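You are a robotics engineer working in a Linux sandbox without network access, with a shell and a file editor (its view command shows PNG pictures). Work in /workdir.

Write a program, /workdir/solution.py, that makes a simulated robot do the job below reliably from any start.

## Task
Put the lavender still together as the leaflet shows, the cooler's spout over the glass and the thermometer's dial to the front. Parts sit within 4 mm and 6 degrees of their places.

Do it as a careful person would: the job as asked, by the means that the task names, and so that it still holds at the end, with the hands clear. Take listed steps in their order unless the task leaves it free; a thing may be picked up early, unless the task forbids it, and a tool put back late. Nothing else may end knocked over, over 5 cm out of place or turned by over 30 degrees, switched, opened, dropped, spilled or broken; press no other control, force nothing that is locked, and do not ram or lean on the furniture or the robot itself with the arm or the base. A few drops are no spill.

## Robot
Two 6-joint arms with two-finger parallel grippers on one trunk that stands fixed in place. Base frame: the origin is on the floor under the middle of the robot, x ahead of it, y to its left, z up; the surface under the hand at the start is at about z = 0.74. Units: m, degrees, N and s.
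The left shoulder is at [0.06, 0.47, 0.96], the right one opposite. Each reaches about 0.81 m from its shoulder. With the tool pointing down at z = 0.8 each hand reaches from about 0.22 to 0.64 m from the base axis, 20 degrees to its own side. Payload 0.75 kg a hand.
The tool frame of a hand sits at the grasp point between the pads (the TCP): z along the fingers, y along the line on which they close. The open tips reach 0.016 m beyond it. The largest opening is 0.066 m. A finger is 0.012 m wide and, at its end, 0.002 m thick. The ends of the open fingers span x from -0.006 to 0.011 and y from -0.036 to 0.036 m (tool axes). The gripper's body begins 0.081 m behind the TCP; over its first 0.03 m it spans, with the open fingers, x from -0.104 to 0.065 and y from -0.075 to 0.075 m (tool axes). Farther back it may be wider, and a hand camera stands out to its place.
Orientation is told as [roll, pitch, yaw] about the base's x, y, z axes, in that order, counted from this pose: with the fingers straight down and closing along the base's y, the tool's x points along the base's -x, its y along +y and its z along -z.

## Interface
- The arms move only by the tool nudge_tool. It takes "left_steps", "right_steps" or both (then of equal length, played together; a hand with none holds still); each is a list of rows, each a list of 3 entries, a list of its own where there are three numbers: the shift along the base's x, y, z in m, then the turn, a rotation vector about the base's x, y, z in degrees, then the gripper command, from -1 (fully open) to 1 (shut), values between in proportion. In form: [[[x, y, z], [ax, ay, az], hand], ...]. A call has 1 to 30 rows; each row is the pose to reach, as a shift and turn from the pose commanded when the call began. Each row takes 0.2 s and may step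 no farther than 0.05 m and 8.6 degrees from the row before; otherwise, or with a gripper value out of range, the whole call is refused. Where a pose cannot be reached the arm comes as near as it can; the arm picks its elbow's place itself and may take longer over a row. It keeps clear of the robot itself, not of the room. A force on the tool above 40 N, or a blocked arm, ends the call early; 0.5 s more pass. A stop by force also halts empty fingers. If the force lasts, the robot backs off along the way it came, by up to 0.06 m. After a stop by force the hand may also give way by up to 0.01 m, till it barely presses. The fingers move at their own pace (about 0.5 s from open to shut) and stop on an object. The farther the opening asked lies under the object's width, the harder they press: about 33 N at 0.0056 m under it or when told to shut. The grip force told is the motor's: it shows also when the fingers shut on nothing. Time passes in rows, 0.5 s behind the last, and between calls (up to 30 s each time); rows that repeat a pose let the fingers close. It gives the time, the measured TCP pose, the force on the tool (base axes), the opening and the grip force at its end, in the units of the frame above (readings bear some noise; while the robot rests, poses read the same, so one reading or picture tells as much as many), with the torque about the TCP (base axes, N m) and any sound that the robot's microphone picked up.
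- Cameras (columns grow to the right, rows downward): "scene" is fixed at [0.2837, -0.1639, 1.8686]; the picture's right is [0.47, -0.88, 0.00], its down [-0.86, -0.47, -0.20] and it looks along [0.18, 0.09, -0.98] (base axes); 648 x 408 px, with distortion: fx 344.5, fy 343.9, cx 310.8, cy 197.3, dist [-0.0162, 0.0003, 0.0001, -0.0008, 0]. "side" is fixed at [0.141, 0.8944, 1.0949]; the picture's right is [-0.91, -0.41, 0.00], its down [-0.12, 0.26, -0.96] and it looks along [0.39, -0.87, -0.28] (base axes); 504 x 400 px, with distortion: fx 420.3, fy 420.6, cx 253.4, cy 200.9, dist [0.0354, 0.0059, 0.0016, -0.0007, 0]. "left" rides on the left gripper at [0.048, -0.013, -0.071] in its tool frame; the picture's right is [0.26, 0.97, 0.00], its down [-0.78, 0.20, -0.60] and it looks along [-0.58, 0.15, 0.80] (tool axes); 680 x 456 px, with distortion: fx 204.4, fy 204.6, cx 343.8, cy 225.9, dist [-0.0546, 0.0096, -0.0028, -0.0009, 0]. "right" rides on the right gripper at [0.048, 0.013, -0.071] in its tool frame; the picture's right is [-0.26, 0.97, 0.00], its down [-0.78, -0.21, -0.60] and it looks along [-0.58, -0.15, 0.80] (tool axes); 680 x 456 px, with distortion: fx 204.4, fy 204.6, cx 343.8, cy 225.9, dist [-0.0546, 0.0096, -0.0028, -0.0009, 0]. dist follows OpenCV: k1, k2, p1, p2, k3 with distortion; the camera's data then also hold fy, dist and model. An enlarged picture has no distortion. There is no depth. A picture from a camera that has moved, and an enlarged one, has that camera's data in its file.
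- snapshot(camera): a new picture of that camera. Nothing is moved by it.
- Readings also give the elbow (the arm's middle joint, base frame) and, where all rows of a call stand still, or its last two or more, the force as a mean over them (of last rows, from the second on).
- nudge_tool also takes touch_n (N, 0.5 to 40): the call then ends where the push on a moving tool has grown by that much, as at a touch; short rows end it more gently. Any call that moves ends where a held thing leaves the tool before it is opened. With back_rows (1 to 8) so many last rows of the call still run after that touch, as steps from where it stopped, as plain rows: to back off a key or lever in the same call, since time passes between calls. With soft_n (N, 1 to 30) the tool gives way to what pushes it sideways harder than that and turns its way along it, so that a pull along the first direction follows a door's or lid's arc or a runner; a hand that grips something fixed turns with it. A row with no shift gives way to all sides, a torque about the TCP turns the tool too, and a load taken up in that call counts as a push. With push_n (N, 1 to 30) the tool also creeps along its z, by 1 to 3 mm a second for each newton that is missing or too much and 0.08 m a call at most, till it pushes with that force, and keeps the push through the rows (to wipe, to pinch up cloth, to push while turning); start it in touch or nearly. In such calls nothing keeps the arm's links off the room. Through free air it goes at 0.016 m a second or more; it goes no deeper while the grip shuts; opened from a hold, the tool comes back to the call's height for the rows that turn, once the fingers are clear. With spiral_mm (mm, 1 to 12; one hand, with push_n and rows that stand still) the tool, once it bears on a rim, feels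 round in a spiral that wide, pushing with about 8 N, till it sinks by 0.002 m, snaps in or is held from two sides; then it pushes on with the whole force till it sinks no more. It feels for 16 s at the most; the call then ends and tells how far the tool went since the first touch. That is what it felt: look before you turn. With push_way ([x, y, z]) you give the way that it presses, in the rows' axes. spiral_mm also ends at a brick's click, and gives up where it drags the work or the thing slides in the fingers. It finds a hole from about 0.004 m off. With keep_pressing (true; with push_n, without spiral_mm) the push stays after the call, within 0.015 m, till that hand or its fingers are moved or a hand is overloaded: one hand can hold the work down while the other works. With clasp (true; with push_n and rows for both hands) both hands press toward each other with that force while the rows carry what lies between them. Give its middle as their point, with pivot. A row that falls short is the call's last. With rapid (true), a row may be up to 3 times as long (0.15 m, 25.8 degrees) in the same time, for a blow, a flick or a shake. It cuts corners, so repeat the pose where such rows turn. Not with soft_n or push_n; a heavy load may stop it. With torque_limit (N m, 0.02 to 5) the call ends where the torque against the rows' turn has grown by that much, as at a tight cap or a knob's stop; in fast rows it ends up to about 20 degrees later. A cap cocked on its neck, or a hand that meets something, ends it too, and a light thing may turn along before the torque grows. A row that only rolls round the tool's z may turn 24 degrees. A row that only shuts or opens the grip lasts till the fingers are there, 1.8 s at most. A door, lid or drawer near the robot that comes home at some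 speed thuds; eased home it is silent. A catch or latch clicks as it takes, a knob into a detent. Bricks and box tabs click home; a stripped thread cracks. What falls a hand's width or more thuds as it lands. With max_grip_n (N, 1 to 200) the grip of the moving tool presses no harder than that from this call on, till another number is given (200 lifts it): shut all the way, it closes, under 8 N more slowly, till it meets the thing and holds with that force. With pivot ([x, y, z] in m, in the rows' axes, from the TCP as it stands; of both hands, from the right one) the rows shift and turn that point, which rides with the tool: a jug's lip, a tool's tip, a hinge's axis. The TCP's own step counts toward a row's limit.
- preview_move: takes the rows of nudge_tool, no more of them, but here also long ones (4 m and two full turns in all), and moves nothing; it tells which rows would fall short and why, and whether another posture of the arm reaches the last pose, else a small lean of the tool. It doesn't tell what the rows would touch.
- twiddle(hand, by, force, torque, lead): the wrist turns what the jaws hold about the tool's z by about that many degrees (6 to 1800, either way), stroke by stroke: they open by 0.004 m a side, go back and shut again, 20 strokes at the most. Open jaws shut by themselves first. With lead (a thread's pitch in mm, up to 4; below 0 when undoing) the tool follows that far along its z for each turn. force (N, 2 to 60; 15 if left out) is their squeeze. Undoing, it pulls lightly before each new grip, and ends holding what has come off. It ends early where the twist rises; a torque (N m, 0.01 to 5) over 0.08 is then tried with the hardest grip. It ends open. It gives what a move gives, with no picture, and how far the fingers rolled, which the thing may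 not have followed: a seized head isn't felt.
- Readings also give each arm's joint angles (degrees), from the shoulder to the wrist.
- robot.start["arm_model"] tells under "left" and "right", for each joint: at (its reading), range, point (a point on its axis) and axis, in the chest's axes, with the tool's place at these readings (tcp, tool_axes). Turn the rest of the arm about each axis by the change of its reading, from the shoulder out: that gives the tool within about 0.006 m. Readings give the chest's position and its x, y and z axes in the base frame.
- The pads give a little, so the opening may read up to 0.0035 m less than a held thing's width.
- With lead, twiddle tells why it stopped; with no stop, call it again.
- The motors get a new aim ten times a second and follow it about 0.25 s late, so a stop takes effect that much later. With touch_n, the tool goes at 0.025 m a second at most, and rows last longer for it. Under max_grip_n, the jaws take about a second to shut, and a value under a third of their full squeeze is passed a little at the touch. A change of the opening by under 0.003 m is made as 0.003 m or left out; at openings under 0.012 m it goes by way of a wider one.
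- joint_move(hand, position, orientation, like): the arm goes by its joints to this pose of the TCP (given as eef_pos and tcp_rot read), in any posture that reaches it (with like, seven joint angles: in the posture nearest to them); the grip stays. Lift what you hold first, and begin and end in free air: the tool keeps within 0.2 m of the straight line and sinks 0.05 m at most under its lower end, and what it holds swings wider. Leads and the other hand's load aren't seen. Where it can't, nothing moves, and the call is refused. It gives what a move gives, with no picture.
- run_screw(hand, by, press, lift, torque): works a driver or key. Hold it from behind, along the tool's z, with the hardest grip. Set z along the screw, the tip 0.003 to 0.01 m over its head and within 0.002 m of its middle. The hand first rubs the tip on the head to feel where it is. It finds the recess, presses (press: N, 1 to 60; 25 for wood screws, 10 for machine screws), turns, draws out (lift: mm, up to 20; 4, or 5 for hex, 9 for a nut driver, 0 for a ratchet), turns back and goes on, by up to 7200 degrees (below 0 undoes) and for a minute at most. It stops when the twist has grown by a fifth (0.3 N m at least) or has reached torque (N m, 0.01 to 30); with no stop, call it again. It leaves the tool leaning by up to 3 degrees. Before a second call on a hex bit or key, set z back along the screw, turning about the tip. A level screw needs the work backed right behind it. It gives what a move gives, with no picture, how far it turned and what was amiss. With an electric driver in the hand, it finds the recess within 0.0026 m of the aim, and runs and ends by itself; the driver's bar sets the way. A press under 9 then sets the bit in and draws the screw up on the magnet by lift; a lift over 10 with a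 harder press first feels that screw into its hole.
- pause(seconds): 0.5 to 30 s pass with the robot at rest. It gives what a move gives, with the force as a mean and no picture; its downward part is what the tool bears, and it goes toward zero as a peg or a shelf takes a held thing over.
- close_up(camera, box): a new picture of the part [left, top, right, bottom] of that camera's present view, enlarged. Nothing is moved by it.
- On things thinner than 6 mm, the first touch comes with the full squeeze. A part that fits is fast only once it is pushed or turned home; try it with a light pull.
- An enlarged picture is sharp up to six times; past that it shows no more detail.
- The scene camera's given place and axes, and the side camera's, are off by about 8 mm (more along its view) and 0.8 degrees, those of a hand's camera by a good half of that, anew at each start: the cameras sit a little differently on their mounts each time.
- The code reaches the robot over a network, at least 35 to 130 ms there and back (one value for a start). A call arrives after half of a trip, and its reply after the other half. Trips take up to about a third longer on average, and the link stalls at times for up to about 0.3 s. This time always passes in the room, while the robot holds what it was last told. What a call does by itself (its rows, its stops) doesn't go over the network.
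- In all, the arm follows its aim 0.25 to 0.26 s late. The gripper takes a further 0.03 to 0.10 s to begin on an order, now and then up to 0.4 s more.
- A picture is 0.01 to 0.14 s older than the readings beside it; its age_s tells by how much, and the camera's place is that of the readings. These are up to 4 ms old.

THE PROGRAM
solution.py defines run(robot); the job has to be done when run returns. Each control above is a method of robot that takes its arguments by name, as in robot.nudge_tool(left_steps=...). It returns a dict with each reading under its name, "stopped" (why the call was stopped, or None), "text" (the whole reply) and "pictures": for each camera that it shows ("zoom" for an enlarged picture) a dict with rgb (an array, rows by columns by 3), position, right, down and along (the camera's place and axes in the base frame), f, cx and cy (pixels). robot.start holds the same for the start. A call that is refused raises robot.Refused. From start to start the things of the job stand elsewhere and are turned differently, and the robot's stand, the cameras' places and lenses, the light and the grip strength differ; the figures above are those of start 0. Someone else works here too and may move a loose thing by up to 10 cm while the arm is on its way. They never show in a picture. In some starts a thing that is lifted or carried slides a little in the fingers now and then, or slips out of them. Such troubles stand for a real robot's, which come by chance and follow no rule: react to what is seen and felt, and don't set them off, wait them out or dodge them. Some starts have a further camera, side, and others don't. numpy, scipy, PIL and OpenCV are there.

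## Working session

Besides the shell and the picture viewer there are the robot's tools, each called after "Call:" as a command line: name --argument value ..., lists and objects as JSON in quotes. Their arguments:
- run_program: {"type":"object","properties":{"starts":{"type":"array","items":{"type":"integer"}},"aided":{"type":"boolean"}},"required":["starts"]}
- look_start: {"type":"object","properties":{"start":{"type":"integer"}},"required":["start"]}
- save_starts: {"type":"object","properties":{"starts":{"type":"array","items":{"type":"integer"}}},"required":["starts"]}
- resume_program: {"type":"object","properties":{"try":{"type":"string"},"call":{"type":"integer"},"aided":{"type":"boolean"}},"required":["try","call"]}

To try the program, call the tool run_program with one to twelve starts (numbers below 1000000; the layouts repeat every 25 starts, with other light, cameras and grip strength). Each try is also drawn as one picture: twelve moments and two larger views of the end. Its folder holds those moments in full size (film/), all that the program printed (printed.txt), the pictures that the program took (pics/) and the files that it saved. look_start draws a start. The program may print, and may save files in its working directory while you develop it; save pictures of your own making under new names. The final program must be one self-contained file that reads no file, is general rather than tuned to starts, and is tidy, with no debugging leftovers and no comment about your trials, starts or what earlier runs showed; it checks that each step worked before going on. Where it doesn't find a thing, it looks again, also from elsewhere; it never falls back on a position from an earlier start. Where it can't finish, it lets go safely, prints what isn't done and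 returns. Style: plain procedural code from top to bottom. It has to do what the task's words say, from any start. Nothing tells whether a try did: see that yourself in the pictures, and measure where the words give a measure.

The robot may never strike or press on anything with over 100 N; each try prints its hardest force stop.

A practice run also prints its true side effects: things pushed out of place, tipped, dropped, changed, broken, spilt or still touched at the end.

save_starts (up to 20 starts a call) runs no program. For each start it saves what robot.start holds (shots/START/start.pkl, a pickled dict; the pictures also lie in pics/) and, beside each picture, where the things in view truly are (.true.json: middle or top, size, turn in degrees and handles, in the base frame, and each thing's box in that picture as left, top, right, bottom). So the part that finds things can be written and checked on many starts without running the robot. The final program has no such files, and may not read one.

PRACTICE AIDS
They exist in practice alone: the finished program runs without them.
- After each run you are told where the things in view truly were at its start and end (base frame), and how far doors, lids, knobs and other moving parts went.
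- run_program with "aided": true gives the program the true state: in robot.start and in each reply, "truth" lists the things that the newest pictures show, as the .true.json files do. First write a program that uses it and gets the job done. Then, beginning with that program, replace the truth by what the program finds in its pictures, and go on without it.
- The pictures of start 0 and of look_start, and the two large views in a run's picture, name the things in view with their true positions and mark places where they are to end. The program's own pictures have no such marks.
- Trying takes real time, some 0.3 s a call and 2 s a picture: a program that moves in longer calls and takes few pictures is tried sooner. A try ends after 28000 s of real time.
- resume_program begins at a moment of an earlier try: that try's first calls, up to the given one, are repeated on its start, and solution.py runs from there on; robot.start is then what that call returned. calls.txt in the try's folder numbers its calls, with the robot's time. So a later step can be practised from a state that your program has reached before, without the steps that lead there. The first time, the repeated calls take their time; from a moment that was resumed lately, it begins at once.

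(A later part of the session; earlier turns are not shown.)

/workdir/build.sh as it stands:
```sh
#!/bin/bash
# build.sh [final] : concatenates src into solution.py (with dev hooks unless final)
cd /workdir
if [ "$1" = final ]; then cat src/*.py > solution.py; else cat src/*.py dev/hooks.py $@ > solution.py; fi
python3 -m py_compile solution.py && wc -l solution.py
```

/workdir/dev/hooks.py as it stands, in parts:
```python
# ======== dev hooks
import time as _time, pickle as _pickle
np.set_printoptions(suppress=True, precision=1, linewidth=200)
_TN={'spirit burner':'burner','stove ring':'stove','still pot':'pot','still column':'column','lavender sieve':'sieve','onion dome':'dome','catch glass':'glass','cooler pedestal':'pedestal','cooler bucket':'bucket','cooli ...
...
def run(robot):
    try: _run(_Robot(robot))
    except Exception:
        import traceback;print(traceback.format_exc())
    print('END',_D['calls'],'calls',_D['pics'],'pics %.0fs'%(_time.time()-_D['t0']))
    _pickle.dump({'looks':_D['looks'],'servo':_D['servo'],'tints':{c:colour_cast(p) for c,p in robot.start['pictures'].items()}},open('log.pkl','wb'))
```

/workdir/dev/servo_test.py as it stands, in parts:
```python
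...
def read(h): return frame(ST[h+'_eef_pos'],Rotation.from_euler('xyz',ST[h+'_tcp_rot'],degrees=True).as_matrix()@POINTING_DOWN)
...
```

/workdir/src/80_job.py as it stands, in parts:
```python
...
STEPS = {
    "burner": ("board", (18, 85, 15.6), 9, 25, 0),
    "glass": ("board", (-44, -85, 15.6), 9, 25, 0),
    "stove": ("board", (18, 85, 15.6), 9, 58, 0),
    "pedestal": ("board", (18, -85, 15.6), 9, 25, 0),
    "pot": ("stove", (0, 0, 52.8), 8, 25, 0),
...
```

```bash
cd /workdir && python3 - <<'E'
s=open('dev/hooks.py').read()
s=s.replace("import time as _time, pickle as _pickle\n","import time as _time, pickle as _pickle, builtins as _bi\n_LOG=open('log.txt','w')\ndef _p(*a,**k): _bi.print(*a,file=_LOG,flush=True)\n")
head,rest=s.split("np.set_printoptions",1)
rest=rest.replace("print(","_p(")
rest=rest.replace("    _p('END'","    print('END'").replace("import traceback;_p(traceback.format_exc())","import traceback;_p(traceback.format_exc());print(traceback.format_exc()[-400:])")
open('dev/hooks.py','w').write(head+"np.set_printoptions"+rest)
E
cat > /tmp/lim.py <<'E'
_all=dict(STEPS)
_inst=install
def install(job,name):
    if name!='dial': _inst(job,name)
E
sed -i 's/15\.6), 9/16), 9/' src/80_job.py && ./build.sh /tmp/lim.py && cat runs/014_start0/printed.txt | head -80
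```

```text
1460 solution.py
[2 1s] survey
   find board True board at [501.   -4.6   0. ] tilt 0.0 yaw -0
   find rest True rest at [ 672.  -290.1   -0. ] tilt 0.0 yaw -9
   find pot True pot at [417.3 231.2  -0. ] tilt 0.0 yaw 93 | est-true [-3.7  1.2 -0. ] foot 0 tilt 0 yaw 93.0
   find bucket True bucket at [ 488.9 -251.     0. ] tilt 0.0 yaw -3 | est-true [-6.6  2.6  0.5] foot 0 tilt 0 yaw -3.0
   find dome True dome at [615.3 238.3  -0. ] tilt 0.0 yaw -0 | est-true [-3.7  1.3 -0.2] foot 0 tilt 0 yaw -21.0
   find stove True stove at [405.5 442.6  -0. ] tilt 0.0 yaw -10 | est-true [ 3.5  1.6 -0.1] foot 0 tilt 0 yaw -10.0
   find pedestal True pedestal at [ 450.1 -352.4   -0. ] tilt 0.0 yaw -0 | est-true [-3.9  2.7  0.5] foot 0 tilt 0 yaw 0.0
   find coil True coil at [ 372.3 -300.9   -0. ] tilt 0.0 yaw 6 | est-true [-2.7  3.1  0.5] foot 0 tilt 0 yaw 2.0
   find column True column at [550.2 336.3   0. ] tilt 0.0 yaw -0 | est-true [2.2 0.3 0. ] foot 0 tilt 0 yaw -2.0
   find burner True burner at [655.4 378.9  -0. ] tilt 0.0 yaw -0 | est-true [ 2.4 -1.1 -0.5] foot 0 tilt 0 yaw -14.0
   find sieve True sieve at [ 434.4 -478.4   -0. ] tilt 0.0 yaw 0 | est-true [-4.6  2.6 -0.2] foot 0 tilt 0 yaw -32.0
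   find glass True glass at [ 567.8 -421.1    0. ] tilt 0.0 yaw -0 | est-true [-5.2  0.9 -0. ] foot 0 tilt 0 yaw -2.0
[15 28s] get_to_know right
[24 42s] get_to_know left
[33 57s] take burner
   plan left 2.7 az-20 t19 r0 -> az-39 t20 r0
   look22 left bur71:86 dom53:85 | tool [-0.1  0.   0.5]
       burner at [653.4 382.4  -0. ] tilt 0.0 yaw -0 | est-true [ 0.4  2.4 -0.5] foot 0 tilt 0 yaw -14.0
   glide miss [ 0.9 -0.5  0.9] F [-0.3, -0.7, -0.7]
   settle 0: 1.0,0.9 -> 1.0,0.9  trim [0.0, 0.0, 0.0, 0.0, 0.0, 0.0]
   look23 left bur79:81 dom46:84 | tool [ 0.2 -0.  -0.2]
       burner at [653.5 382.3  -0. ] tilt 0.0 yaw -0 | est-true [ 0.5  2.3 -0.5] foot 0 tilt 0 yaw -14.0
   glide miss [1.4 0.2 1.1] F [5.7, -1.0, 0.5]
   settle 3: 1.4,1.1 -> 0.8,1.0  trim [-0.03, 0.02, -0.26, -0.02, 0.23, -0.01]
   look24 left bur90:77 dom29:82 | tool [ 0.  -0.3 -0.1]
       burner at [653.5 382.3  -0. ] tilt 0.0 yaw 0 | est-true [ 0.5  2.3 -0.5] foot 0 tilt 0 yaw -14.0
   settle 0: 0.8,0.9 -> 0.8,0.9  trim [-0.03, 0.02, -0.26, -0.02, 0.23, -0.01]
   opening 0.0 -> 48.1 force 32.6
   glide miss [-0.1 -0.3 -3.8] F [5.3, -0.9, -3.4]
   look25 left dom47:84 bur90:69 | tool [ 0.1 -0.1  0.2] inhand [0.8 0.2 0. ] [ 0.3 -0.1 -0.1]
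       burner at [652.6 382.2  31.1] tilt 0.7 yaw 0 | est-true [-0.2  2.3 -0.4] foot 31 tilt 1 yaw -13.0
[46 71s] put burner
   look26 left boa770:82 dom63:86 bur83:64 | tool [ 0.5 -0.5 -0.1] inhand [ 0.1 -0.1 -0.3] [-0.   0.4 -0. ]
       burner at [530.1  86.1  50.1] tilt 0.9 yaw -20 | est-true [ 0.4  2.  -0.4] foot 49 tilt 1 yaw -33.0
   glide miss [ 0.7 -0.2 -0.2] F [7.1, -5.0, -1.6]
   settle 0: 0.8,-0.2 -> 0.8,-0.2  trim [-0.03, 0.02, -0.26, -0.02, 0.23, -0.01]
   look27 left boa730:82 dom65:86 bur84:62 | tool [-0.4 -0.1  0. ] inhand [ 0.  -0.  -0.1] [-0.  0.  0.]
       burner at [531.   86.1  40.5] tilt 0.1 yaw -20 | est-true [0.1 1.1 0. ] foot 40 tilt 0 yaw -33.0
   glide miss [-1.2  1.  -0.4] F [-6.2, 6.3, 0.0]
   settle 2: 1.7,-0.3 -> 0.6,0.6  trim [-0.03, 0.04, -0.14, -0.1, 0.05, 0.03]
   look28 left boa626:76 dom58:83 bur83:59 | tool [ 0.2 -0.1 -0.2] inhand [ 0.1 -0.  -0.1] [ 0.1 -0.2 -0. ]
       burner at [531.3  86.5  25.1] tilt 0.3 yaw -20 | est-true [ 0.2  1.6 -0.4] foot 25 tilt 0 yaw -33.0
   settle 0: 0.6,0.5 -> 0.6,0.5  trim [-0.03, 0.04, -0.14, -0.1, 0.05, 0.03]
   glide miss [ 0.5 -0.3  2.2] F [0.6, -0.1, -0.6]
   settle 2: 0.6,1.7 -> 0.8,1.7  trim [-0.03, 0.1, -0.06, -0.07, -0.01, 0.14]
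   look29 left boa621:76 dom55:82 bur80:54 | tool [ 0.   0.2 -0.1] inhand [ 0.   0.  -0.1] [-0.1 -0.2  0. ]
       burner at [531.2  85.9  16.3] tilt 0.4 yaw -20 | est-true [ 0.1  1.9 -0.2] foot 16 tilt 0 yaw -33.0
   opening 66.0 -> 66.0 force 0.1
   glide miss [-0.8  0.5 -6.2] F [10.6, -8.6, -3.3]
   look30 left boa705:79 res17:63 bur64:69 buc1:15 dom79:83 pip7:26 dia24:71 | tool [-0.2 -0.2  0.1]
       burner at [530.9  85.9  16.8] tilt 0.2 yaw -20 | est-true [-0.1  1.8  0.3] foot 16 tilt 0 yaw -33.0
[61 90s] take glass
   plan right 0.6 az29 t15 r0 -> az40 t15 r0
   look31 right res98:86 gla134:82 buc108:79 pip132:82 dia28:46 | tool [ 0.7  0.  -0.9]
       glass at [ 574.8 -420.9    0.1] tilt 0.0 yaw 0 | est-true [1.8 1.1 0. ] foot 0 tilt 0 yaw -2.0
   glide miss [-1.5 -0.7 -0.6] F [-5.0, -0.3, -0.8]
   settle 1: 1.7,-0.6 -> 0.7,0.6  trim [0.01, 0.01, -0.04, 0.05, -0.07, -0.13]
   look32 right res95:87 gla150:83 buc90:80 pip145:84 dia28:61 | tool [ 0.   0.1 -0.2]
       glass at [ 575.  -420.8    0.1] tilt 0.0 yaw 0 | est-true [2.  1.2 0. ] foot 0 tilt 0 yaw -2.0
   glide miss [-1.   0.  -0.2] F [-1.9, -1.8, -0.6]
   settle 1: 1.0,-0.2 -> 0.7,0.0  trim [-0.01, 0.05, -0.12, 0.12, -0.03, -0.24]
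   look33 right res79:82 gla179:84 buc22:80 pip137:85 dia35:60 | tool [ 0.2 -0.1  0.1]
       glass at [ 575.2 -420.7    0.1] tilt 0.0 yaw 0 | est-true [2.2 1.3 0. ] foot 0 tilt 0 yaw -2.0
   settle 0: 0.6,0.1 -> 0.6,0.1  trim [-0.01, 0.05, -0.12, 0.12, -0.03, -0.24]
   opening 0.0 -> 43.0 force 32.4
   glide miss [ 0.9 -0.  -3.9] F [3.5, -1.3, -3.5]
   look34 right res43:84 buc94:76 pip94:85 gla179:85 | tool [-0.   0.2 -0.3] inhand [-0.2  0.2 -0.2] [ 0.1 -0.3 -0. ]
       glass at [ 576.1 -420.3   31.1] tilt 0.0 yaw -0 | est-true [2.1 1.7 0.1] foot 31 tilt 0 yaw -2.0
[74 106s] put glass
   look35 right boa230:78 res54:86 buc106:83 dom2:18 gla180:79 | tool [-0.3 -0.   0.2] inhand [ 0.1 -0.  -0.1] [-0.1  0.   0. ]
       glass at [469.3 -83.7  50.9] tilt 0.2 yaw 10 | est-true [1.4 1.4 0.8] foot 50 tilt 0 yaw 8.0
   glide miss [-0.5 -0.4 -0.4] F [-3.9, -2.5, -2.1]
   settle 0: 0.6,-0.4 -> 0.6,-0.4  trim [-0.01, 0.05, -0.12, 0.12, -0.03, -0.24]
   look36 right boa229:79 res43:85 buc93:80 dom3:16 gla180:76 | tool [ 0.1 -0.  -0. ] inhand [ 0. -0. -0.] [ 0. -0.  0.]
       glass at [469.1 -83.8  40.2] tilt 0.0 yaw 10 | est-true [1.1 2.2 1.2] foot 39 tilt 0 yaw 8.0
   glide miss [-1.3 -0.4 -1.7] F [-6.4, -4.7, -1.7]
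   settle 6: 1.6,-1.7 -> 0.6,0.2  trim [-0.05, -0.18, -0.13, 0.0, -0.1, -0.06]
   look37 right boa245:78 res16:86 buc66:78 dom4:14 gla179:77 | tool [-0.1 -0.1 -0.1] inhand [ 0.   0.  -0.1] [ 0. -0. -0.]
       glass at [469.5 -83.   24.8] tilt 0.1 yaw 10 | est-true [1.5 2.  0.8] foot 24 tilt 0 yaw 8.0
```

Call:
run_program --starts '[0,3,11]' --aided true

```text
start 0: the program ran to its end; ended at 629 s after 349 calls; force stops 0; side effects: none; picture: runs/015_start0/film.png
truly, at the start (base frame, m): spirit burner middle [0.653, 0.38, 0.761], turned -104.0 degrees; stove ring middle [0.402, 0.441, 0.769], turned -100.0 degrees; still pot middle [0.421, 0.23, 0.784], turned 3.0 degrees; still column middle [0.548, 0.336, 0.765], turned -92.0 degrees; lavender sieve middle [0.439, -0.481, 0.771], turned -122.0 degrees; onion dome middle [0.619, 0.237, 0.783], turned -111.0 degrees; catch glass middle [0.573, -0.422, 0.766], turned -92.0 degrees; cooler pedestal middle [0.454, -0.355, 0.777], turned -90.0 degrees; cooler bucket middle [0.485, -0.253, 0.782], turned -93.0 degrees; cooling coil middle [0.375, -0.304, 0.792], turned -88.0 degrees; swan neck pipe middle [0.668, -0.373, 0.821], turned -98.0 degrees; dial thermometer middle [0.687, -0.243, 0.788], turned -98.0 degrees
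truly, at the end (base frame, m): spirit burner middle [0.531, 0.084, 0.777], turned -123.0 degrees; stove ring middle [0.531, 0.085, 0.785], turned -90.0 degrees; still pot middle [0.531, 0.085, 0.85], turned 90.0 degrees; still column middle [0.531, 0.084, 0.911], turned -81.0 degrees; lavender sieve middle [0.53, 0.083, 0.926], turned -151.0 degrees; onion dome middle [0.532, 0.085, 0.971], turned -102.0 degrees; catch glass middle [0.468, -0.084, 0.782], turned -82.0 degrees; cooler pedestal middle [0.531, -0.084, 0.793], turned -110.0 degrees; cooler bucket middle [0.52, -0.084, 0.867], turned -90.0 degrees; cooling coil middle [0.532, -0.085, 0.887], turned -98.0 degrees; swan neck pipe middle [0.532, 0.0, 0.994], turned -90.0 degrees; dial thermometer middle [0.69, -0.243, 0.788], turned -100.0 degrees
END 349 calls 120 pics 785s

start 3: the program ran to its end; ended at 529 s after 284 calls; force stops 0; side effects: none; picture: runs/015_start3/film.png
truly, at the start (base frame, m): spirit burner middle [0.649, 0.435, 0.761], turned -78.0 degrees; stove ring middle [0.431, 0.456, 0.769], turned -82.0 degrees; still pot middle [0.397, 0.249, 0.784], turned -15.0 degrees; still column middle [0.549, 0.39, 0.765], turned -102.0 degrees; lavender sieve middle [0.441, -0.456, 0.771], turned -63.0 degrees; onion dome middle [0.581, 0.262, 0.783], turned -99.0 degrees; catch glass middle [0.591, -0.434, 0.766], turned -83.0 degrees; cooler pedestal middle [0.606, -0.356, 0.777], turned -89.0 degrees; cooler bucket middle [0.528, -0.23, 0.782], turned -104.0 degrees; cooling coil middle [0.42, -0.362, 0.792], turned -96.0 degrees; swan neck pipe middle [0.771, -0.296, 0.821], turned -60.0 degrees; dial thermometer middle [0.706, -0.183, 0.788], turned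 -60.0 degrees; pipe rest middle [0.763, -0.281, 0.79], turned -60.0 degrees
truly, at the end (base frame, m): spirit burner middle [0.53, 0.084, 0.777], turned -101.0 degrees; stove ring middle [0.53, 0.084, 0.785], turned -90.0 degrees; still pot middle [0.53, 0.085, 0.85], turned -90.0 degrees; still column middle [0.529, 0.085, 0.911], turned -91.0 degrees; lavender sieve middle [0.529, 0.084, 0.926], turned -93.0 degrees; onion dome middle [0.58, 0.264, 0.783], turned -101.0 degrees; catch glass middle [0.469, -0.084, 0.782], turned -73.0 degrees; cooler pedestal middle [0.53, -0.086, 0.793], turned -84.0 degrees; cooler bucket middle [0.519, -0.085, 0.867], turned -90.0 degrees; cooling coil middle [0.529, -0.086, 0.887], turned -50.0 degrees; swan neck pipe middle [0.771, -0.296, 0.821], turned -60.0 degrees; dial thermometer middle [0.706, -0.183, 0.788], turned -60.0 degrees; leaflet middle [0.857, 0.435, 0.873], turned -78.0 degrees
Not finished: the left arm was stopped: stopped in row 7 (left hand): the held thing left the tool; the commanded pose is now the measured one
END 284 calls 105 pics 628s

start 11: the program ran to its end; ended at 78 s after 36 calls; force stops 0; side effects: none; picture: runs/015_start11/film.png
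truly, at the start (base frame, m): spirit burner middle [0.664, 0.413, 0.761], turned -83.0 degrees; stove ring middle [0.457, 0.411, 0.769], turned -76.0 degrees; still pot middle [0.404, 0.263, 0.784], turned 6.0 degrees; still column middle [0.587, 0.427, 0.765], turned -98.0 degrees; lavender sieve middle [0.505, -0.47, 0.771], turned -93.0 degrees; onion dome middle [0.592, 0.224, 0.783], turned -97.0 degrees; catch glass middle [0.575, -0.471, 0.766], turned -62.0 degrees; cooler pedestal middle [0.562, -0.366, 0.777], turned -111.0 degrees; cooler bucket middle [0.393, -0.247, 0.782], turned -59.0 degrees; cooling coil middle [0.52, -0.284, 0.792], turned -84.0 degrees; swan neck pipe middle [0.732, -0.312, 0.821], turned -64.0 degrees; dial thermometer middle [0.674, -0.195, 0.788], turned -64.0 degrees
truly, at the end (base frame, m): spirit burner middle [0.688, 0.367, 0.761], turned -84.0 degrees; stove ring middle [0.457, 0.411, 0.769], turned -76.0 degrees; still pot middle [0.404, 0.263, 0.784], turned 6.0 degrees; still column middle [0.587, 0.427, 0.765], turned -98.0 degrees; lavender sieve middle [0.505, -0.47, 0.771], turned -93.0 degrees; onion dome middle [0.592, 0.224, 0.783], turned -97.0 degrees; catch glass middle [0.575, -0.471, 0.766], turned -62.0 degrees; cooler pedestal middle [0.562, -0.366, 0.777], turned -111.0 degrees; cooler bucket middle [0.393, -0.247, 0.782], turned -59.0 degrees; cooling coil middle [0.52, -0.284, 0.792], turned -84.0 degrees; swan neck pipe middle [0.732, -0.312, 0.821], turned -64.0 degrees; dial thermometer middle [0.674, -0.195, 0.788], turned -64.0 degrees; leaflet middle [0.848, 0.306, 0.873], turned -91.0 degrees
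Not finished: the burner is not where it was
END 36 calls 22 pics 91s
```

```bash
cd /workdir && ls runs/015_start0 && sed -n '14,400p' runs/015_start0/log.txt | grep -v '^   look' | cut -c1-170 | sed -n '40,330p'
```

```text
calls.txt
film
film.png
log.pkl
log.txt
pics
printed.txt
solution.py
   settle 0: 0.4,0.8 -> 0.4,0.8  trim [0.03, 0.03, 0.0, 0.03, 0.04, 0.01]
   opening 0.0 -> 43.0 force 33.2
   glide miss [-2.1 -0.1 -3.9] F [4.9, 0.3, -2.0]
       glass at [ 572.7 -422.2   31.3] tilt 0.3 yaw -0 | est-true [1.8 0.9 0.2] foot 31 tilt 1 yaw -3.0
[78 158s] put glass
       glass at [469.4 -83.4  50. ] tilt 0.2 yaw 10 | est-true [1.5 0.6 1. ] foot 49 tilt 0 yaw 7.0
   glide miss [-1.3 -0.1 -2.5] F [3.4, 4.8, -1.7]
   settle 0: 1.5,-2.5 -> 1.5,-2.5  trim [0.03, 0.03, 0.0, 0.03, 0.04, 0.01]
       glass at [468.2 -83.9  38.5] tilt 0.2 yaw 10 | est-true [1.3 1.1 0.5] foot 38 tilt 0 yaw 8.0
   glide miss [-1.   0.5 -1.4] F [6.5, 5.8, -1.0]
   settle 1: 1.1,-1.4 -> 0.5,-0.6  trim [-0.01, 0.01, -0.06, 0.04, 0.12, -0.05]
       glass at [469.4 -83.8  24.4] tilt 0.1 yaw 10 | est-true [1.3 1.2 0.4] foot 24 tilt 0 yaw 8.0
   settle 0: 0.3,-0.5 -> 0.3,-0.5  trim [-0.01, 0.01, -0.06, 0.04, 0.12, -0.05]
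   glide miss [0.2 0.6 2.2] F [4.0, 2.6, -0.5]
   settle 2: 0.8,1.7 -> 0.5,1.7  trim [-0.03, 0.13, -0.11, 0.02, 0.25, 0.06]
       glass at [469.9 -83.4  16.6] tilt 0.1 yaw 10 | est-true [0.9 0.5 0.6] foot 16 tilt 0 yaw 8.0
   opening 64.0 -> 63.8 force 0.0
   glide miss [-0.8 -0.4 -2.4] F [3.0, 3.5, -1.8]
       glass at [469.6 -83.8  16.8] tilt 0.4 yaw 10 | est-true [1.6 0.4 0.7] foot 16 tilt 0 yaw 8.0
[92 187s] take stove
   plan left 0.9 az0 t5 r0 -> az10 t5 r0
       stove at [402.6 441.9   0. ] tilt 0.0 yaw -10 | est-true [ 0.6  0.9 -0.1] foot 0 tilt 0 yaw -10.0
   glide miss [1.  0.6 0.6] F [3.7, 0.6, 0.4]
   settle 0: 1.2,0.6 -> 1.2,0.6  trim [0.0, 0.0, 0.0, 0.0, 0.0, 0.0]
       stove at [402.7 442.1   0. ] tilt 0.0 yaw -10 | est-true [ 0.7  1.1 -0.1] foot 0 tilt 0 yaw -10.0
   glide miss [-1.   0.5 -0.5] F [-1.5, 0.1, -0.2]
   settle 3: 1.2,-0.5 -> 0.3,0.1  trim [-0.15, -0.04, -0.04, 0.13, 0.05, -0.31]
       stove at [402.5 442.    0. ] tilt 0.0 yaw -10 | est-true [ 0.5  1.  -0.1] foot 0 tilt 0 yaw -10.0
   settle 0: 0.1,0.1 -> 0.1,0.1  trim [-0.15, -0.04, -0.04, 0.13, 0.05, -0.31]
   opening 0.0 -> 2.4 force 32.5
   glide miss [-1.  -0.  -2.5] F [5.4, 1.3, -4.7]
       stove at [402.3 442.8  32. ] tilt 0.6 yaw -8 | est-true [ 0.5  1.6 -0.1] foot 31 tilt 1 yaw -8.0
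[105 211s] put stove
       stove at [529.1  87.3  80.9] tilt 0.6 yaw 0 | est-true [ 1.2  1.  -0.2] foot 80 tilt 1 yaw 0.0
   glide miss [-1.9 -0.7 -0.7] F [-9.7, 7.6, -3.6]
   settle 2: 2.2,-0.9 -> 0.3,-2.1  trim [-0.05, -0.08, -0.13, 0.11, -0.01, -0.31]
       stove at [531.1  86.2  71.6] tilt 0.2 yaw 0 | est-true [ 1.   1.1 -0.5] foot 71 tilt 0 yaw 0.0
   glide miss [-1.1  0.4 -1.3] F [3.5, -3.0, -2.7]
   settle 1: 1.2,-1.3 -> 0.5,-1.4  trim [-0.03, -0.06, -0.26, 0.1, 0.05, -0.26]
       stove at [530.5  86.2  23.9] tilt 0.1 yaw 0 | est-true [ 0.6  1.1 -0.2] foot 23 tilt 0 yaw 0.0
   settle 0: 0.5,-1.2 -> 0.5,-1.2  trim [-0.03, -0.06, -0.26, 0.1, 0.05, -0.26]
   glide miss [0.4 0.4 1.9] F [-7.0, 6.2, -0.1]
   settle 0: 0.8,1.3 -> 0.8,1.3  trim [-0.03, -0.06, -0.26, 0.1, 0.05, -0.26]
       stove at [531.2  86.5  16.4] tilt 0.2 yaw 0 | est-true [1.1 1.4 0.3] foot 16 tilt 0 yaw 0.0
   opening 22.0 -> 22.4 force 0.0
   glide miss [ 0.1  0.5 -3.5] F [5.1, -4.5, -1.8]
       stove at [531.   86.2  16.1] tilt 0.1 yaw 0 | est-true [1.  1.3 0. ] foot 16 tilt 0 yaw 0.0
[119 246s] take pedestal
   plan right 0.9 az69 t19 r0 -> az50 t20 r0
       pedestal at [ 456.2 -354.8   -0. ] tilt 0.0 yaw 0 | est-true [2.2 0.2 0.5] foot 0 tilt 0 yaw 0.0
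   glide miss [0.2 0.2 0.1] F [1.7, -0.9, -0.8]
   settle 0: 0.3,0.1 -> 0.3,0.1  trim [0.0, 0.0, 0.0, 0.0, 0.0, 0.0]
       pedestal at [ 456.2 -354.8   -0. ] tilt 0.0 yaw 0 | est-true [2.2 0.2 0.5] foot 0 tilt 0 yaw 0.0
   glide miss [-0.1 -0.4 -1. ] F [0.9, -0.2, -0.5]
   settle 0: 0.4,-1.0 -> 0.4,-1.0  trim [0.0, 0.0, 0.0, 0.0, 0.0, 0.0]
       pedestal at [ 456.4 -354.8   -0. ] tilt 0.0 yaw 0 | est-true [2.4 0.2 0.5] foot 0 tilt 0 yaw 0.0
   settle 0: 0.5,-1.0 -> 0.5,-1.0  trim [0.0, 0.0, 0.0, 0.0, 0.0, 0.0]
   opening 0.0 -> 55.0 force 33.1
   glide miss [-0.6 -0.6 -1.8] F [1.4, 0.2, -3.6]
       pedestal at [ 456.6 -355.5   33.2] tilt 0.2 yaw -0 | est-true [ 2.5  0.5 -0.3] foot 33 tilt 0 yaw 0.0
[129 268s] put pedestal
       pedestal at [532.7 -83.4  50.1] tilt 0.3 yaw -20 | est-true [1.9 0.7 0.6] foot 50 tilt 0 yaw -19.0
   glide miss [0.7 0.8 2.7] F [1.0, 0.0, 0.0]
   settle 0: 1.1,2.7 -> 1.1,2.7  trim [0.0, 0.0, 0.0, 0.0, 0.0, 0.0]
       pedestal at [532.6 -83.7  44.1] tilt 0.1 yaw -20 | est-true [1.5 0.3 0.6] foot 44 tilt 0 yaw -19.0
   glide miss [-1.5 -1.4 -1.6] F [3.2, 2.7, -2.0]
   settle 1: 2.6,-1.6 -> 0.5,0.9  trim [-0.0, 0.02, -0.11, 0.03, -0.03, 0.04]
       pedestal at [532.2 -84.8  25.9] tilt 0.0 yaw -20 | est-true [1.1 0.2 0.4] foot 25 tilt 0 yaw -20.0
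   settle 0: 0.4,0.8 -> 0.4,0.8  trim [-0.0, 0.02, -0.11, 0.03, -0.03, 0.04]
   glide miss [0.5 1.  1.5] F [-1.0, -1.9, 1.5]
   settle 0: 1.6,1.0 -> 1.6,1.0  trim [-0.0, 0.02, -0.11, 0.03, -0.03, 0.04]
       pedestal at [532.6 -83.5  16.3] tilt 0.3 yaw -20 | est-true [ 1.4  0.4 -0.2] foot 16 tilt 0 yaw -20.0
   opening 66.0 -> 65.9 force 0.0
   glide miss [-1.   0.1 -6. ] F [9.7, 5.9, -1.0]
       pedestal at [532.7 -83.5  16.3] tilt 0.5 yaw -20 | est-true [1.4 0.3 0.8] foot 16 tilt 0 yaw -20.0
[142 300s] take pot
   plan left 1.5 az-106 t25 r0 -> az-19 t25 r0
       pot at [422.5 229.9   0. ] tilt 0.0 yaw 93 | est-true [ 1.5 -0.1  0. ] foot 0 tilt 0 yaw 93.0
   glide miss [-0.7  0.2  0.5] F [-2.6, 1.2, -0.2]
   settle 0: 0.8,0.5 -> 0.8,0.5  trim [0.0, 0.0, 0.0, 0.0, 0.0, 0.0]
       pot at [422.6 229.9   0. ] tilt 0.0 yaw 93 | est-true [ 1.6 -0.1  0. ] foot 0 tilt 0 yaw 93.0
   glide miss [0.5 1.  0.5] F [5.2, -1.4, -2.0]
   settle 1: 1.1,0.5 -> 0.7,0.2  trim [-0.05, 0.04, -0.04, 0.04, 0.04, -0.04]
       pot at [422.5 230.    0. ] tilt 0.0 yaw 93 | est-true [ 1.5 -0.   0. ] foot 0 tilt 0 yaw 93.0
   settle 0: 0.7,0.3 -> 0.7,0.3  trim [-0.05, 0.04, -0.04, 0.04, 0.04, -0.04]
   opening 0.0 -> 55.2 force 33.2
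   glide miss [-1.5  1.  -5.8] F [0.2, 0.4, -5.4]
       pot at [420.2 231.8  29.1] tilt 1.0 yaw 93 | est-true [1.7 0.2 0.1] foot 28 tilt 1 yaw 93.0
[153 324s] put pot
       pot at [529.2  87.5 100.3] tilt 0.7 yaw -180 | est-true [1.6 0.2 1.3] foot 99 tilt 0 yaw 180.0
   glide miss [-1.   0.6 -3. ] F [1.9, -1.9, -1.5]
   settle 0: 2.0,-3.0 -> 2.0,-3.0  trim [-0.05, 0.04, -0.04, 0.04, 0.04, -0.04]
       pot at [529.7  86.   90.9] tilt 0.4 yaw 180 | est-true [ 0.9 -1.2  0.9] foot 90 tilt 0 yaw 180.0
   glide miss [-1.1  0.5 -5.5] F [6.3, -6.0, -2.6]
   settle 5: 2.1,-5.4 -> 0.4,-1.8  trim [-0.01, -0.51, -0.09, -0.03, -0.08, 0.07]
       pot at [531.7  84.8  75.4] tilt 0.2 yaw -180 | est-true [ 0.7 -1.3  0.4] foot 74 tilt 0 yaw 180.0
   settle 4: 0.4,-1.6 -> 0.4,-0.0  trim [0.0, -0.7, -0.28, -0.09, -0.05, 0.07]
   glide miss [ 0.5 -0.9  4.5] F [1.4, -1.2, -4.1]
   settle 2: 2.1,4.0 -> 0.2,3.9 FAIL trim [-0.01, -0.5, -0.19, -0.01, -0.05, 0.04]
       pot at [531.5  84.   71.9] tilt 0.2 yaw -180 | est-true [ 1.4 -1.9  0.9] foot 70 tilt 0 yaw 180.0
   opening 66.0 -> 66.0 force 0.0
   glide miss [ 1.4  0.7 -1.4] F [8.0, -8.2, 2.2]
       pot at [532.   83.   67.6] tilt 0.6 yaw 179 | est-true [ 0.5 -1.9  1.6] foot 66 tilt 0 yaw 180.0
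[175 373s] take bucket
   plan right 0.6 az57 t14 r0 -> az59 t15 r0
       bucket at [ 496.4 -255.8    0. ] tilt 0.0 yaw -3 | est-true [ 0.9 -2.3  0.5] foot 0 tilt 0 yaw -3.0
   glide miss [0.  0.8 0. ] F [5.2, 2.5, -0.7]
   settle 0: 0.8,0.0 -> 0.8,0.0  trim [0.0, 0.0, 0.0, 0.0, 0.0, 0.0]
       bucket at [ 496.4 -255.9    0.1] tilt 0.0 yaw -3 | est-true [ 0.9 -2.3  0.6] foot 0 tilt 0 yaw -3.0
   glide miss [ 0.5 -0.6  0.2] F [2.6, 1.9, -0.7]
   settle 0: 0.8,0.2 -> 0.8,0.2  trim [0.0, 0.0, 0.0, 0.0, 0.0, 0.0]
       bucket at [ 496.3 -256.     0.1] tilt 0.0 yaw -3 | est-true [ 0.8 -2.4  0.6] foot 0 tilt 0 yaw -3.0
   settle 0: 0.5,0.5 -> 0.5,0.5  trim [0.0, 0.0, 0.0, 0.0, 0.0, 0.0]
   opening 0.0 -> 1.8 force 33.2
   glide miss [-0.4 -0.9 -6.4] F [7.2, 3.1, -3.3]
       bucket at [ 493.9 -254.9   27.8] tilt 2.1 yaw -1 | est-true [ 0.9 -2.3  0.6] foot 25 tilt 2 yaw 0.0
[185 395s] put bucket
       bucket at [529.8 -86.2 120. ] tilt 0.6 yaw -0 | est-true [ 1.7 -2.1  0.6] foot 118 tilt 1 yaw 0.0
   glide miss [ 0.4 -0.1 -1.6] F [5.0, 5.1, -0.2]
   settle 0: 0.4,-1.7 -> 0.4,-1.7  trim [0.0, 0.0, 0.0, 0.0, 0.0, 0.0]
       bucket at [531.9 -86.4 110.7] tilt 0.1 yaw -0 | est-true [ 1.5 -1.3  1.2] foot 110 tilt 0 yaw 0.0
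   glide miss [-0.5 -0.1 -4.4] F [5.8, 6.6, -0.7]
   settle 6: 0.9,-4.6 -> 1.0,-2.6 FAIL trim [-0.02, -0.42, -0.41, -0.01, 0.16, -0.14]
       bucket at [531.5 -86.6  92.5] tilt 0.1 yaw -0 | est-true [ 1.1 -1.5  1. ] foot 91 tilt 0 yaw 0.0
   settle 1: 0.8,-2.7 -> 0.3,-0.7  trim [-0.01, -0.46, -0.49, -0.03, 0.21, -0.15]
   glide miss [0.  0.3 1.6] F [9.1, 8.9, -0.5]
   settle 0: 0.6,1.1 -> 0.6,1.1  trim [-0.01, -0.46, -0.49, -0.03, 0.21, -0.15]
       bucket at [532.5 -85.5  87.2] tilt 0.3 yaw 0 | est-true [ 1.8 -1.6  0.7] foot 86 tilt 0 yaw 0.0
   opening 22.0 -> 21.7 force 0.2
   glide miss [-0.2 -1.  -1.2] F [-1.9, -2.6, -2.0]
       bucket at [532.3 -85.8  86.4] tilt 0.1 yaw 0 | est-true [ 1.7 -1.9  1.9] foot 85 tilt 0 yaw 0.0
[203 433s] take column
   plan left 0.8 az-59 t24 r0 -> az-49 t25 r0
       column at [549.4 335.1  -0. ] tilt 0.0 yaw -0 | est-true [ 1.4 -0.9 -0. ] foot 0 tilt 0 yaw -2.0
   glide miss [-1.5  0.1 -0.2] F [-3.4, 0.1, -1.3]
   settle 3: 1.5,-0.2 -> 1.2,0.8  trim [0.08, 0.07, -0.06, -0.24, -0.1, 0.24]
       column at [549.4 335.4   0. ] tilt 0.0 yaw -0 | est-true [ 1.4 -0.6  0. ] foot 0 tilt 0 yaw -2.0
   glide miss [2.3 0.3 0.7] F [1.7, 0.9, -0.3]
   settle 2: 2.3,0.7 -> 0.7,-0.2  trim [0.03, -0.02, 0.01, -0.09, -0.03, 0.01]
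       column at [549.2 335.6   0. ] tilt 0.0 yaw -0 | est-true [ 1.2 -0.4  0. ] foot 0 tilt 0 yaw -2.0
   settle 0: 0.5,-0.3 -> 0.5,-0.3  trim [0.03, -0.02, 0.01, -0.09, -0.03, 0.01]
   opening 0.0 -> 54.6 force 33.0
   glide miss [-1.9 -1.3 -2.8] F [3.5, -0.9, -1.5]
       column at [547.7 334.6  32.2] tilt 0.9 yaw -0 | est-true [ 1.8 -1.1  0.2] foot 32 tilt 0 yaw -2.0
[218 462s] put column
       column at [530.7  83.4 182.5] tilt 0.2 yaw 10 | est-true [ 1.7 -1.5  0.5] foot 182 tilt 1 yaw 9.0
   glide miss [-1.4 -0.2 -2.6] F [-6.2, 4.0, -4.1]
   settle 0: 1.8,-2.6 -> 1.8,-2.6  trim [0.03, -0.02, 0.01, -0.09, -0.03, 0.01]
       column at [530.2  84.1 169.6] tilt 0.8 yaw 10 | est-true [ 1.4 -1.1  0.6] foot 169 tilt 1 yaw 9.0
   glide miss [ 0.4 -0.8  2. ] F [6.5, -4.2, 1.5]
   settle 2: 1.0,2.0 -> 0.7,0.5  trim [0.05, -0.06, 0.22, -0.09, -0.13, 0.05]
       column at [532.3  83.7 159.1] tilt 0.3 yaw 10 | est-true [ 1.3 -0.4  0.1] foot 158 tilt 1 yaw 9.0
   settle 0: 0.5,0.7 -> 0.5,0.7  trim [0.05, -0.06, 0.22, -0.09, -0.13, 0.05]
   glide miss [ 0.  -0.5  1.9] F [-8.5, 6.9, -2.4]
   settle 0: 0.5,1.4 -> 0.5,1.4  trim [0.05, -0.06, 0.22, -0.09, -0.13, 0.05]
       column at [532.1  84.  148.1] tilt 0.2 yaw 10 | est-true [ 1.1 -0.   0.1] foot 147 tilt 1 yaw 9.0
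   opening 66.0 -> 65.6 force 0.1
   glide miss [ 0.  -1.4 -3.4] F [9.8, -7.9, 1.6]
       column at [532.5  84.5 146.9] tilt 0.1 yaw 10 | est-true [ 0.6 -0.5  0.9] foot 146 tilt 0 yaw 9.0
[231 491s] take coil
   plan right 1.3 az71 t30 r0 -> az59 t30 r0
       coil at [ 376.7 -305.     0. ] tilt 0.0 yaw 12 | est-true [ 1.7 -1.   0.5] foot 0 tilt 0 yaw 2.0
   glide miss [ 0.  -0.1  0.3] F [2.1, 1.2, 0.4]
   settle 0: 0.1,0.3 -> 0.1,0.3  trim [0.0, 0.0, 0.0, 0.0, 0.0, 0.0]
       coil at [ 376.8 -305.6    0. ] tilt 0.0 yaw 12 | est-true [ 1.8 -1.6  0.5] foot 0 tilt 0 yaw 2.0
   glide miss [-0.5  0.2  0.5] F [-1.3, -0.3, 0.4]
   settle 0: 0.5,0.5 -> 0.5,0.5  trim [0.0, 0.0, 0.0, 0.0, 0.0, 0.0]
       coil at [ 376.7 -305.8    0. ] tilt 0.0 yaw 11 | est-true [ 1.7 -1.8  0.5] foot 0 tilt 0 yaw 2.0
   settle 0: 0.7,0.4 -> 0.7,0.4  trim [0.0, 0.0, 0.0, 0.0, 0.0, 0.0]
   opening 0.0 -> 21.8 force 33.1
   glide miss [-1.6  0.2 -1.9] F [1.8, -0.6, -2.5]
       coil at [ 374.7 -305.2   33.2] tilt 0.4 yaw 11 | est-true [ 1.1 -1.4 -0.3] foot 33 tilt 0 yaw 2.0
[241 513s] put coil
       coil at [534.4 -84.8 188.8] tilt 0.6 yaw -0 | est-true [ 1.7 -0.4  0.3] foot 188 tilt 1 yaw -9.0
   settle 0: 1.9,2.3 -> 1.9,2.3  trim [0.0, 0.0, 0.0, 0.0, 0.0, 0.0]
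       coil at [534.3 -84.8 188.8] tilt 0.5 yaw -0 | est-true [ 1.6 -0.4  0.3] foot 188 tilt 1 yaw -9.0
   glide miss [ 0.5 -1.1 -4.1] F [4.6, 3.8, -1.3]
   settle 3: 2.1,-4.1 -> 0.3,-1.5  trim [0.01, -0.35, 0.12, 0.11, -0.12, -0.08]
       coil at [532.  -83.9 105.1] tilt 0.2 yaw -0 | est-true [ 1.  -0.   0.6] foot 104 tilt 0 yaw -9.0
   settle 3: 0.7,-1.5 -> 0.4,1.5  trim [0.05, -0.32, -0.17, 0.07, 0.05, -0.04]
   glide miss [0.4 0.1 3.6] F [2.3, 2.0, -0.4]
   settle 1: 1.0,3.1 -> 0.4,0.8  trim [0.06, -0.26, -0.14, 0.04, 0.03, 0.03]
       coil at [532.  -84.5  96.3] tilt 0.3 yaw 0 | est-true [ 0.7 -0.4  0.8] foot 95 tilt 1 yaw -8.0
   opening 42.0 -> 41.9 force 0.2
   glide miss [ 0.6  0.3 -1.8] F [6.7, 5.4, 0.2]
       coil at [532.1 -84.7  95.7] tilt 0.2 yaw 0 | est-true [1.3 0.3 1.2] foot 95 tilt 0 yaw -8.0
[258 555s] take sieve
   plan right 2.6 az80 t55 r0 -> az49 t55 r0
       sieve at [ 441.5 -481.3   -0. ] tilt 0.0 yaw -0 | est-true [ 2.5 -0.3 -0.2] foot 0 tilt 0 yaw -32.0
   glide miss [-1.1 -0.6  0.2] F [-5.9, 3.3, 1.5]
   settle 0: 1.3,0.2 -> 1.3,0.2  trim [0.0, 0.0, 0.0, 0.0, 0.0, 0.0]
       sieve at [ 441.5 -481.5   -0. ] tilt 0.0 yaw -0 | est-true [ 2.5 -0.5 -0.2] foot 0 tilt 0 yaw -32.0
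   glide miss [-0.1 -0.6  0. ] F [1.2, -1.1, -1.7]
   settle 0: 0.6,0.0 -> 0.6,0.0  trim [0.0, 0.0, 0.0, 0.0, 0.0, 0.0]
       sieve at [ 441.3 -481.6   -0. ] tilt 0.0 yaw 0 | est-true [ 2.3 -0.6 -0.2] foot 0 tilt 0 yaw -32.0
   settle 0: 0.8,0.1 -> 0.8,0.1  trim [0.0, 0.0, 0.0, 0.0, 0.0, 0.0]
   opening 0.0 -> 10.4 force 33.0
   glide miss [-1.9  0.8 -3.5] F [-0.3, 0.3, -2.4]
       sieve at [ 438.8 -479.6   31.7] tilt 2.2 yaw -0 | est-true [ 2.1 -0.7 -0.6] foot 31 tilt 1 yaw -32.0
[267 573s] put sieve
       sieve at [532.3  84.7 219.6] tilt 1.0 yaw -30 | est-true [0.8 0.5 0.4] foot 218 tilt 2 yaw -62.0
   glide miss [0.3 0.3 2.7] F [-8.9, -11.1, -3.8]
   settle 0: 0.5,2.7 -> 0.5,2.7  trim [0.0, 0.0, 0.0, 0.0, 0.0, 0.0]
       sieve at [533.2  85.  215. ] tilt 0.2 yaw -30 | est-true [ 1.2 -0.1 -0.2] foot 213 tilt 3 yaw -62.0
   glide miss [ 0.9  0.  -2.6] F [-1.9, -2.3, -3.8]
   settle 3: 0.8,-2.6 -> 0.4,-1.0  trim [0.05, -0.36, 0.3, -0.1, -0.12, 0.05]
       sieve at [533.3  85.2 198.2] tilt 0.2 yaw -30 | est-true [ 1.2  0.2 -0. ] foot 197 tilt 3 yaw -61.0
   settle 1: 0.9,-1.2 -> 0.1,-0.7  trim [0.06, -0.44, 0.39, -0.14, -0.1, 0.15]
   glide miss [-0.7 -0.4  1.1] F [-7.3, -8.0, -4.2]
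   glide miss [-0.6 -1.2  2.2] F [-0.7, -1.9, -1.9]
   glide miss [ 0.2 -0.9  4.2] F [7.8, 8.6, 0.8]
   settle 2: 0.9,3.7 -> 1.1,1.7  trim [0.05, -0.1, 0.06, -0.1, 0.05, 0.16]
       sieve at [532.3  85.  157. ] tilt 0.2 yaw -30 | est-true [ 2.4  0.1 -0.2] foot 156 tilt 2 yaw -60.0
   opening 32.0 -> 32.5 force 0.1
   glide miss [-0.9  0.5  2.4] F [-8.2, -9.8, -2.4]
       sieve at [531.6  83.8 154.8] tilt 0.1 yaw -30 | est-true [ 2.6  0.8 -0.4] foot 155 tilt 0 yaw -61.0
[287 624s] take dome
   plan left 0.8 az-50 t34 r0 -> az-39 t35 r0
       dome at [620.  236.5  -0.1] tilt 0.0 yaw -0 | est-true [ 1.  -0.5 -0.2] foot 0 tilt 0 yaw -21.0
   glide miss [ 0.6  0.7 -1.3] F [3.7, -0.3, -1.9]
   settle 0: 0.9,-1.3 -> 0.9,-1.3  trim [0.0, 0.0, 0.0, 0.0, 0.0, 0.0]
       dome at [619.6 236.5  -0.1] tilt 0.0 yaw -0 | est-true [ 0.7 -0.5 -0.2] foot 0 tilt 0 yaw -21.0
   glide miss [0.  0.9 1.1] F [-5.5, 1.7, -0.3]
   settle 0: 0.9,1.1 -> 0.9,1.1  trim [0.0, 0.0, 0.0, 0.0, 0.0, 0.0]
       dome at [619.5 236.8  -0.1] tilt 0.0 yaw -0 | est-true [ 0.5 -0.2 -0.2] foot 0 tilt 0 yaw -21.0
   settle 0: 0.7,1.0 -> 0.7,1.0  trim [0.0, 0.0, 0.0, 0.0, 0.0, 0.0]
   opening 0.0 -> 21.4 force 32.4
   glide miss [-0.8  0.1 -6.3] F [0.2, -0.3, -2.6]
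       dome at [617.7 237.   29.1] tilt 1.6 yaw 0 | est-true [ 0.7 -0.6 -0.1] foot 29 tilt 0 yaw -21.0
[298 651s] put dome
       dome at [532.   86.5 236.4] tilt 0.3 yaw 10 | est-true [0.3 0.4 0.3] foot 235 tilt 1 yaw -12.0
   glide miss [ 0.9  0.7 -1.8] F [8.2, -6.9, 2.7]
   settle 0: 1.3,-1.8 -> 1.3,-1.8  trim [0.0, 0.0, 0.0, 0.0, 0.0, 0.0]
       dome at [533.3  85.5 229.5] tilt 0.2 yaw 10 | est-true [1.2 0.4 0.3] foot 228 tilt 1 yaw -11.0
   glide miss [-0.2  1.3 -3.3] F [-5.3, 4.0, -4.9]
   settle 6: 2.0,-3.2 -> 0.7,-2.0  trim [-0.1, -0.25, -0.07, 0.07, 0.09, -0.17]
       dome at [531.9  84.2 198.2] tilt 0.1 yaw 10 | est-true [0.9 0.2 0. ] foot 197 tilt 1 yaw -12.0
   settle 1: 0.5,-1.9 -> 0.5,-1.2  trim [-0.08, -0.28, -0.11, 0.04, 0.12, -0.14]
   glide miss [0.  0.  1.8] F [7.9, -5.1, 0.6]
   settle 0: 0.2,1.3 -> 0.2,1.3  trim [-0.08, -0.28, -0.11, 0.04, 0.12, -0.14]
       dome at [532.4  84.3 189.4] tilt 0.2 yaw 10 | est-true [1.2 0.4 0.2] foot 188 tilt 1 yaw -11.0
   opening 42.0 -> 42.2 force 0.0
   glide miss [ 1.5 -0.5 -1.6] F [7.9, -6.0, 3.5]
       dome at [532.3  84.  188.7] tilt 0.4 yaw 10 | est-true [ 0.6 -0.   0.5] foot 188 tilt 0 yaw -11.0
[316 696s] take pipe
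   plan right 2.3 az44 t54 r40 -> az52 t54 r40
       pipe at [ 682.2 -288.8    0.3] tilt 0.1 yaw -8 | est-true [ 1.7  0.2 -0.6] foot 16 tilt 0 yaw -8.0
   glide miss [-0.4 -0.9 -0.5] F [-4.6, 0.7, -0.4]
   settle 0: 0.9,-0.5 -> 0.9,-0.5  trim [0.0, 0.0, 0.0, 0.0, 0.0, 0.0]
       pipe at [ 682.4 -288.8    0.3] tilt 0.1 yaw -8 | est-true [ 1.9  0.2 -0.6] foot 16 tilt 0 yaw -8.0
   glide miss [-0.1 -0.5  0.7] F [-6.8, 0.9, -0.5]
   settle 0: 0.5,0.7 -> 0.5,0.7  trim [0.0, 0.0, 0.0, 0.0, 0.0, 0.0]
       pipe at [ 682.4 -288.7    0.3] tilt 0.1 yaw -8 | est-true [ 1.9  0.3 -0.6] foot 16 tilt 0 yaw -8.0
   settle 0: 0.7,0.7 -> 0.7,0.7  trim [0.0, 0.0, 0.0, 0.0, 0.0, 0.0]
   opening 0.0 -> 11.5 force 33.1
```

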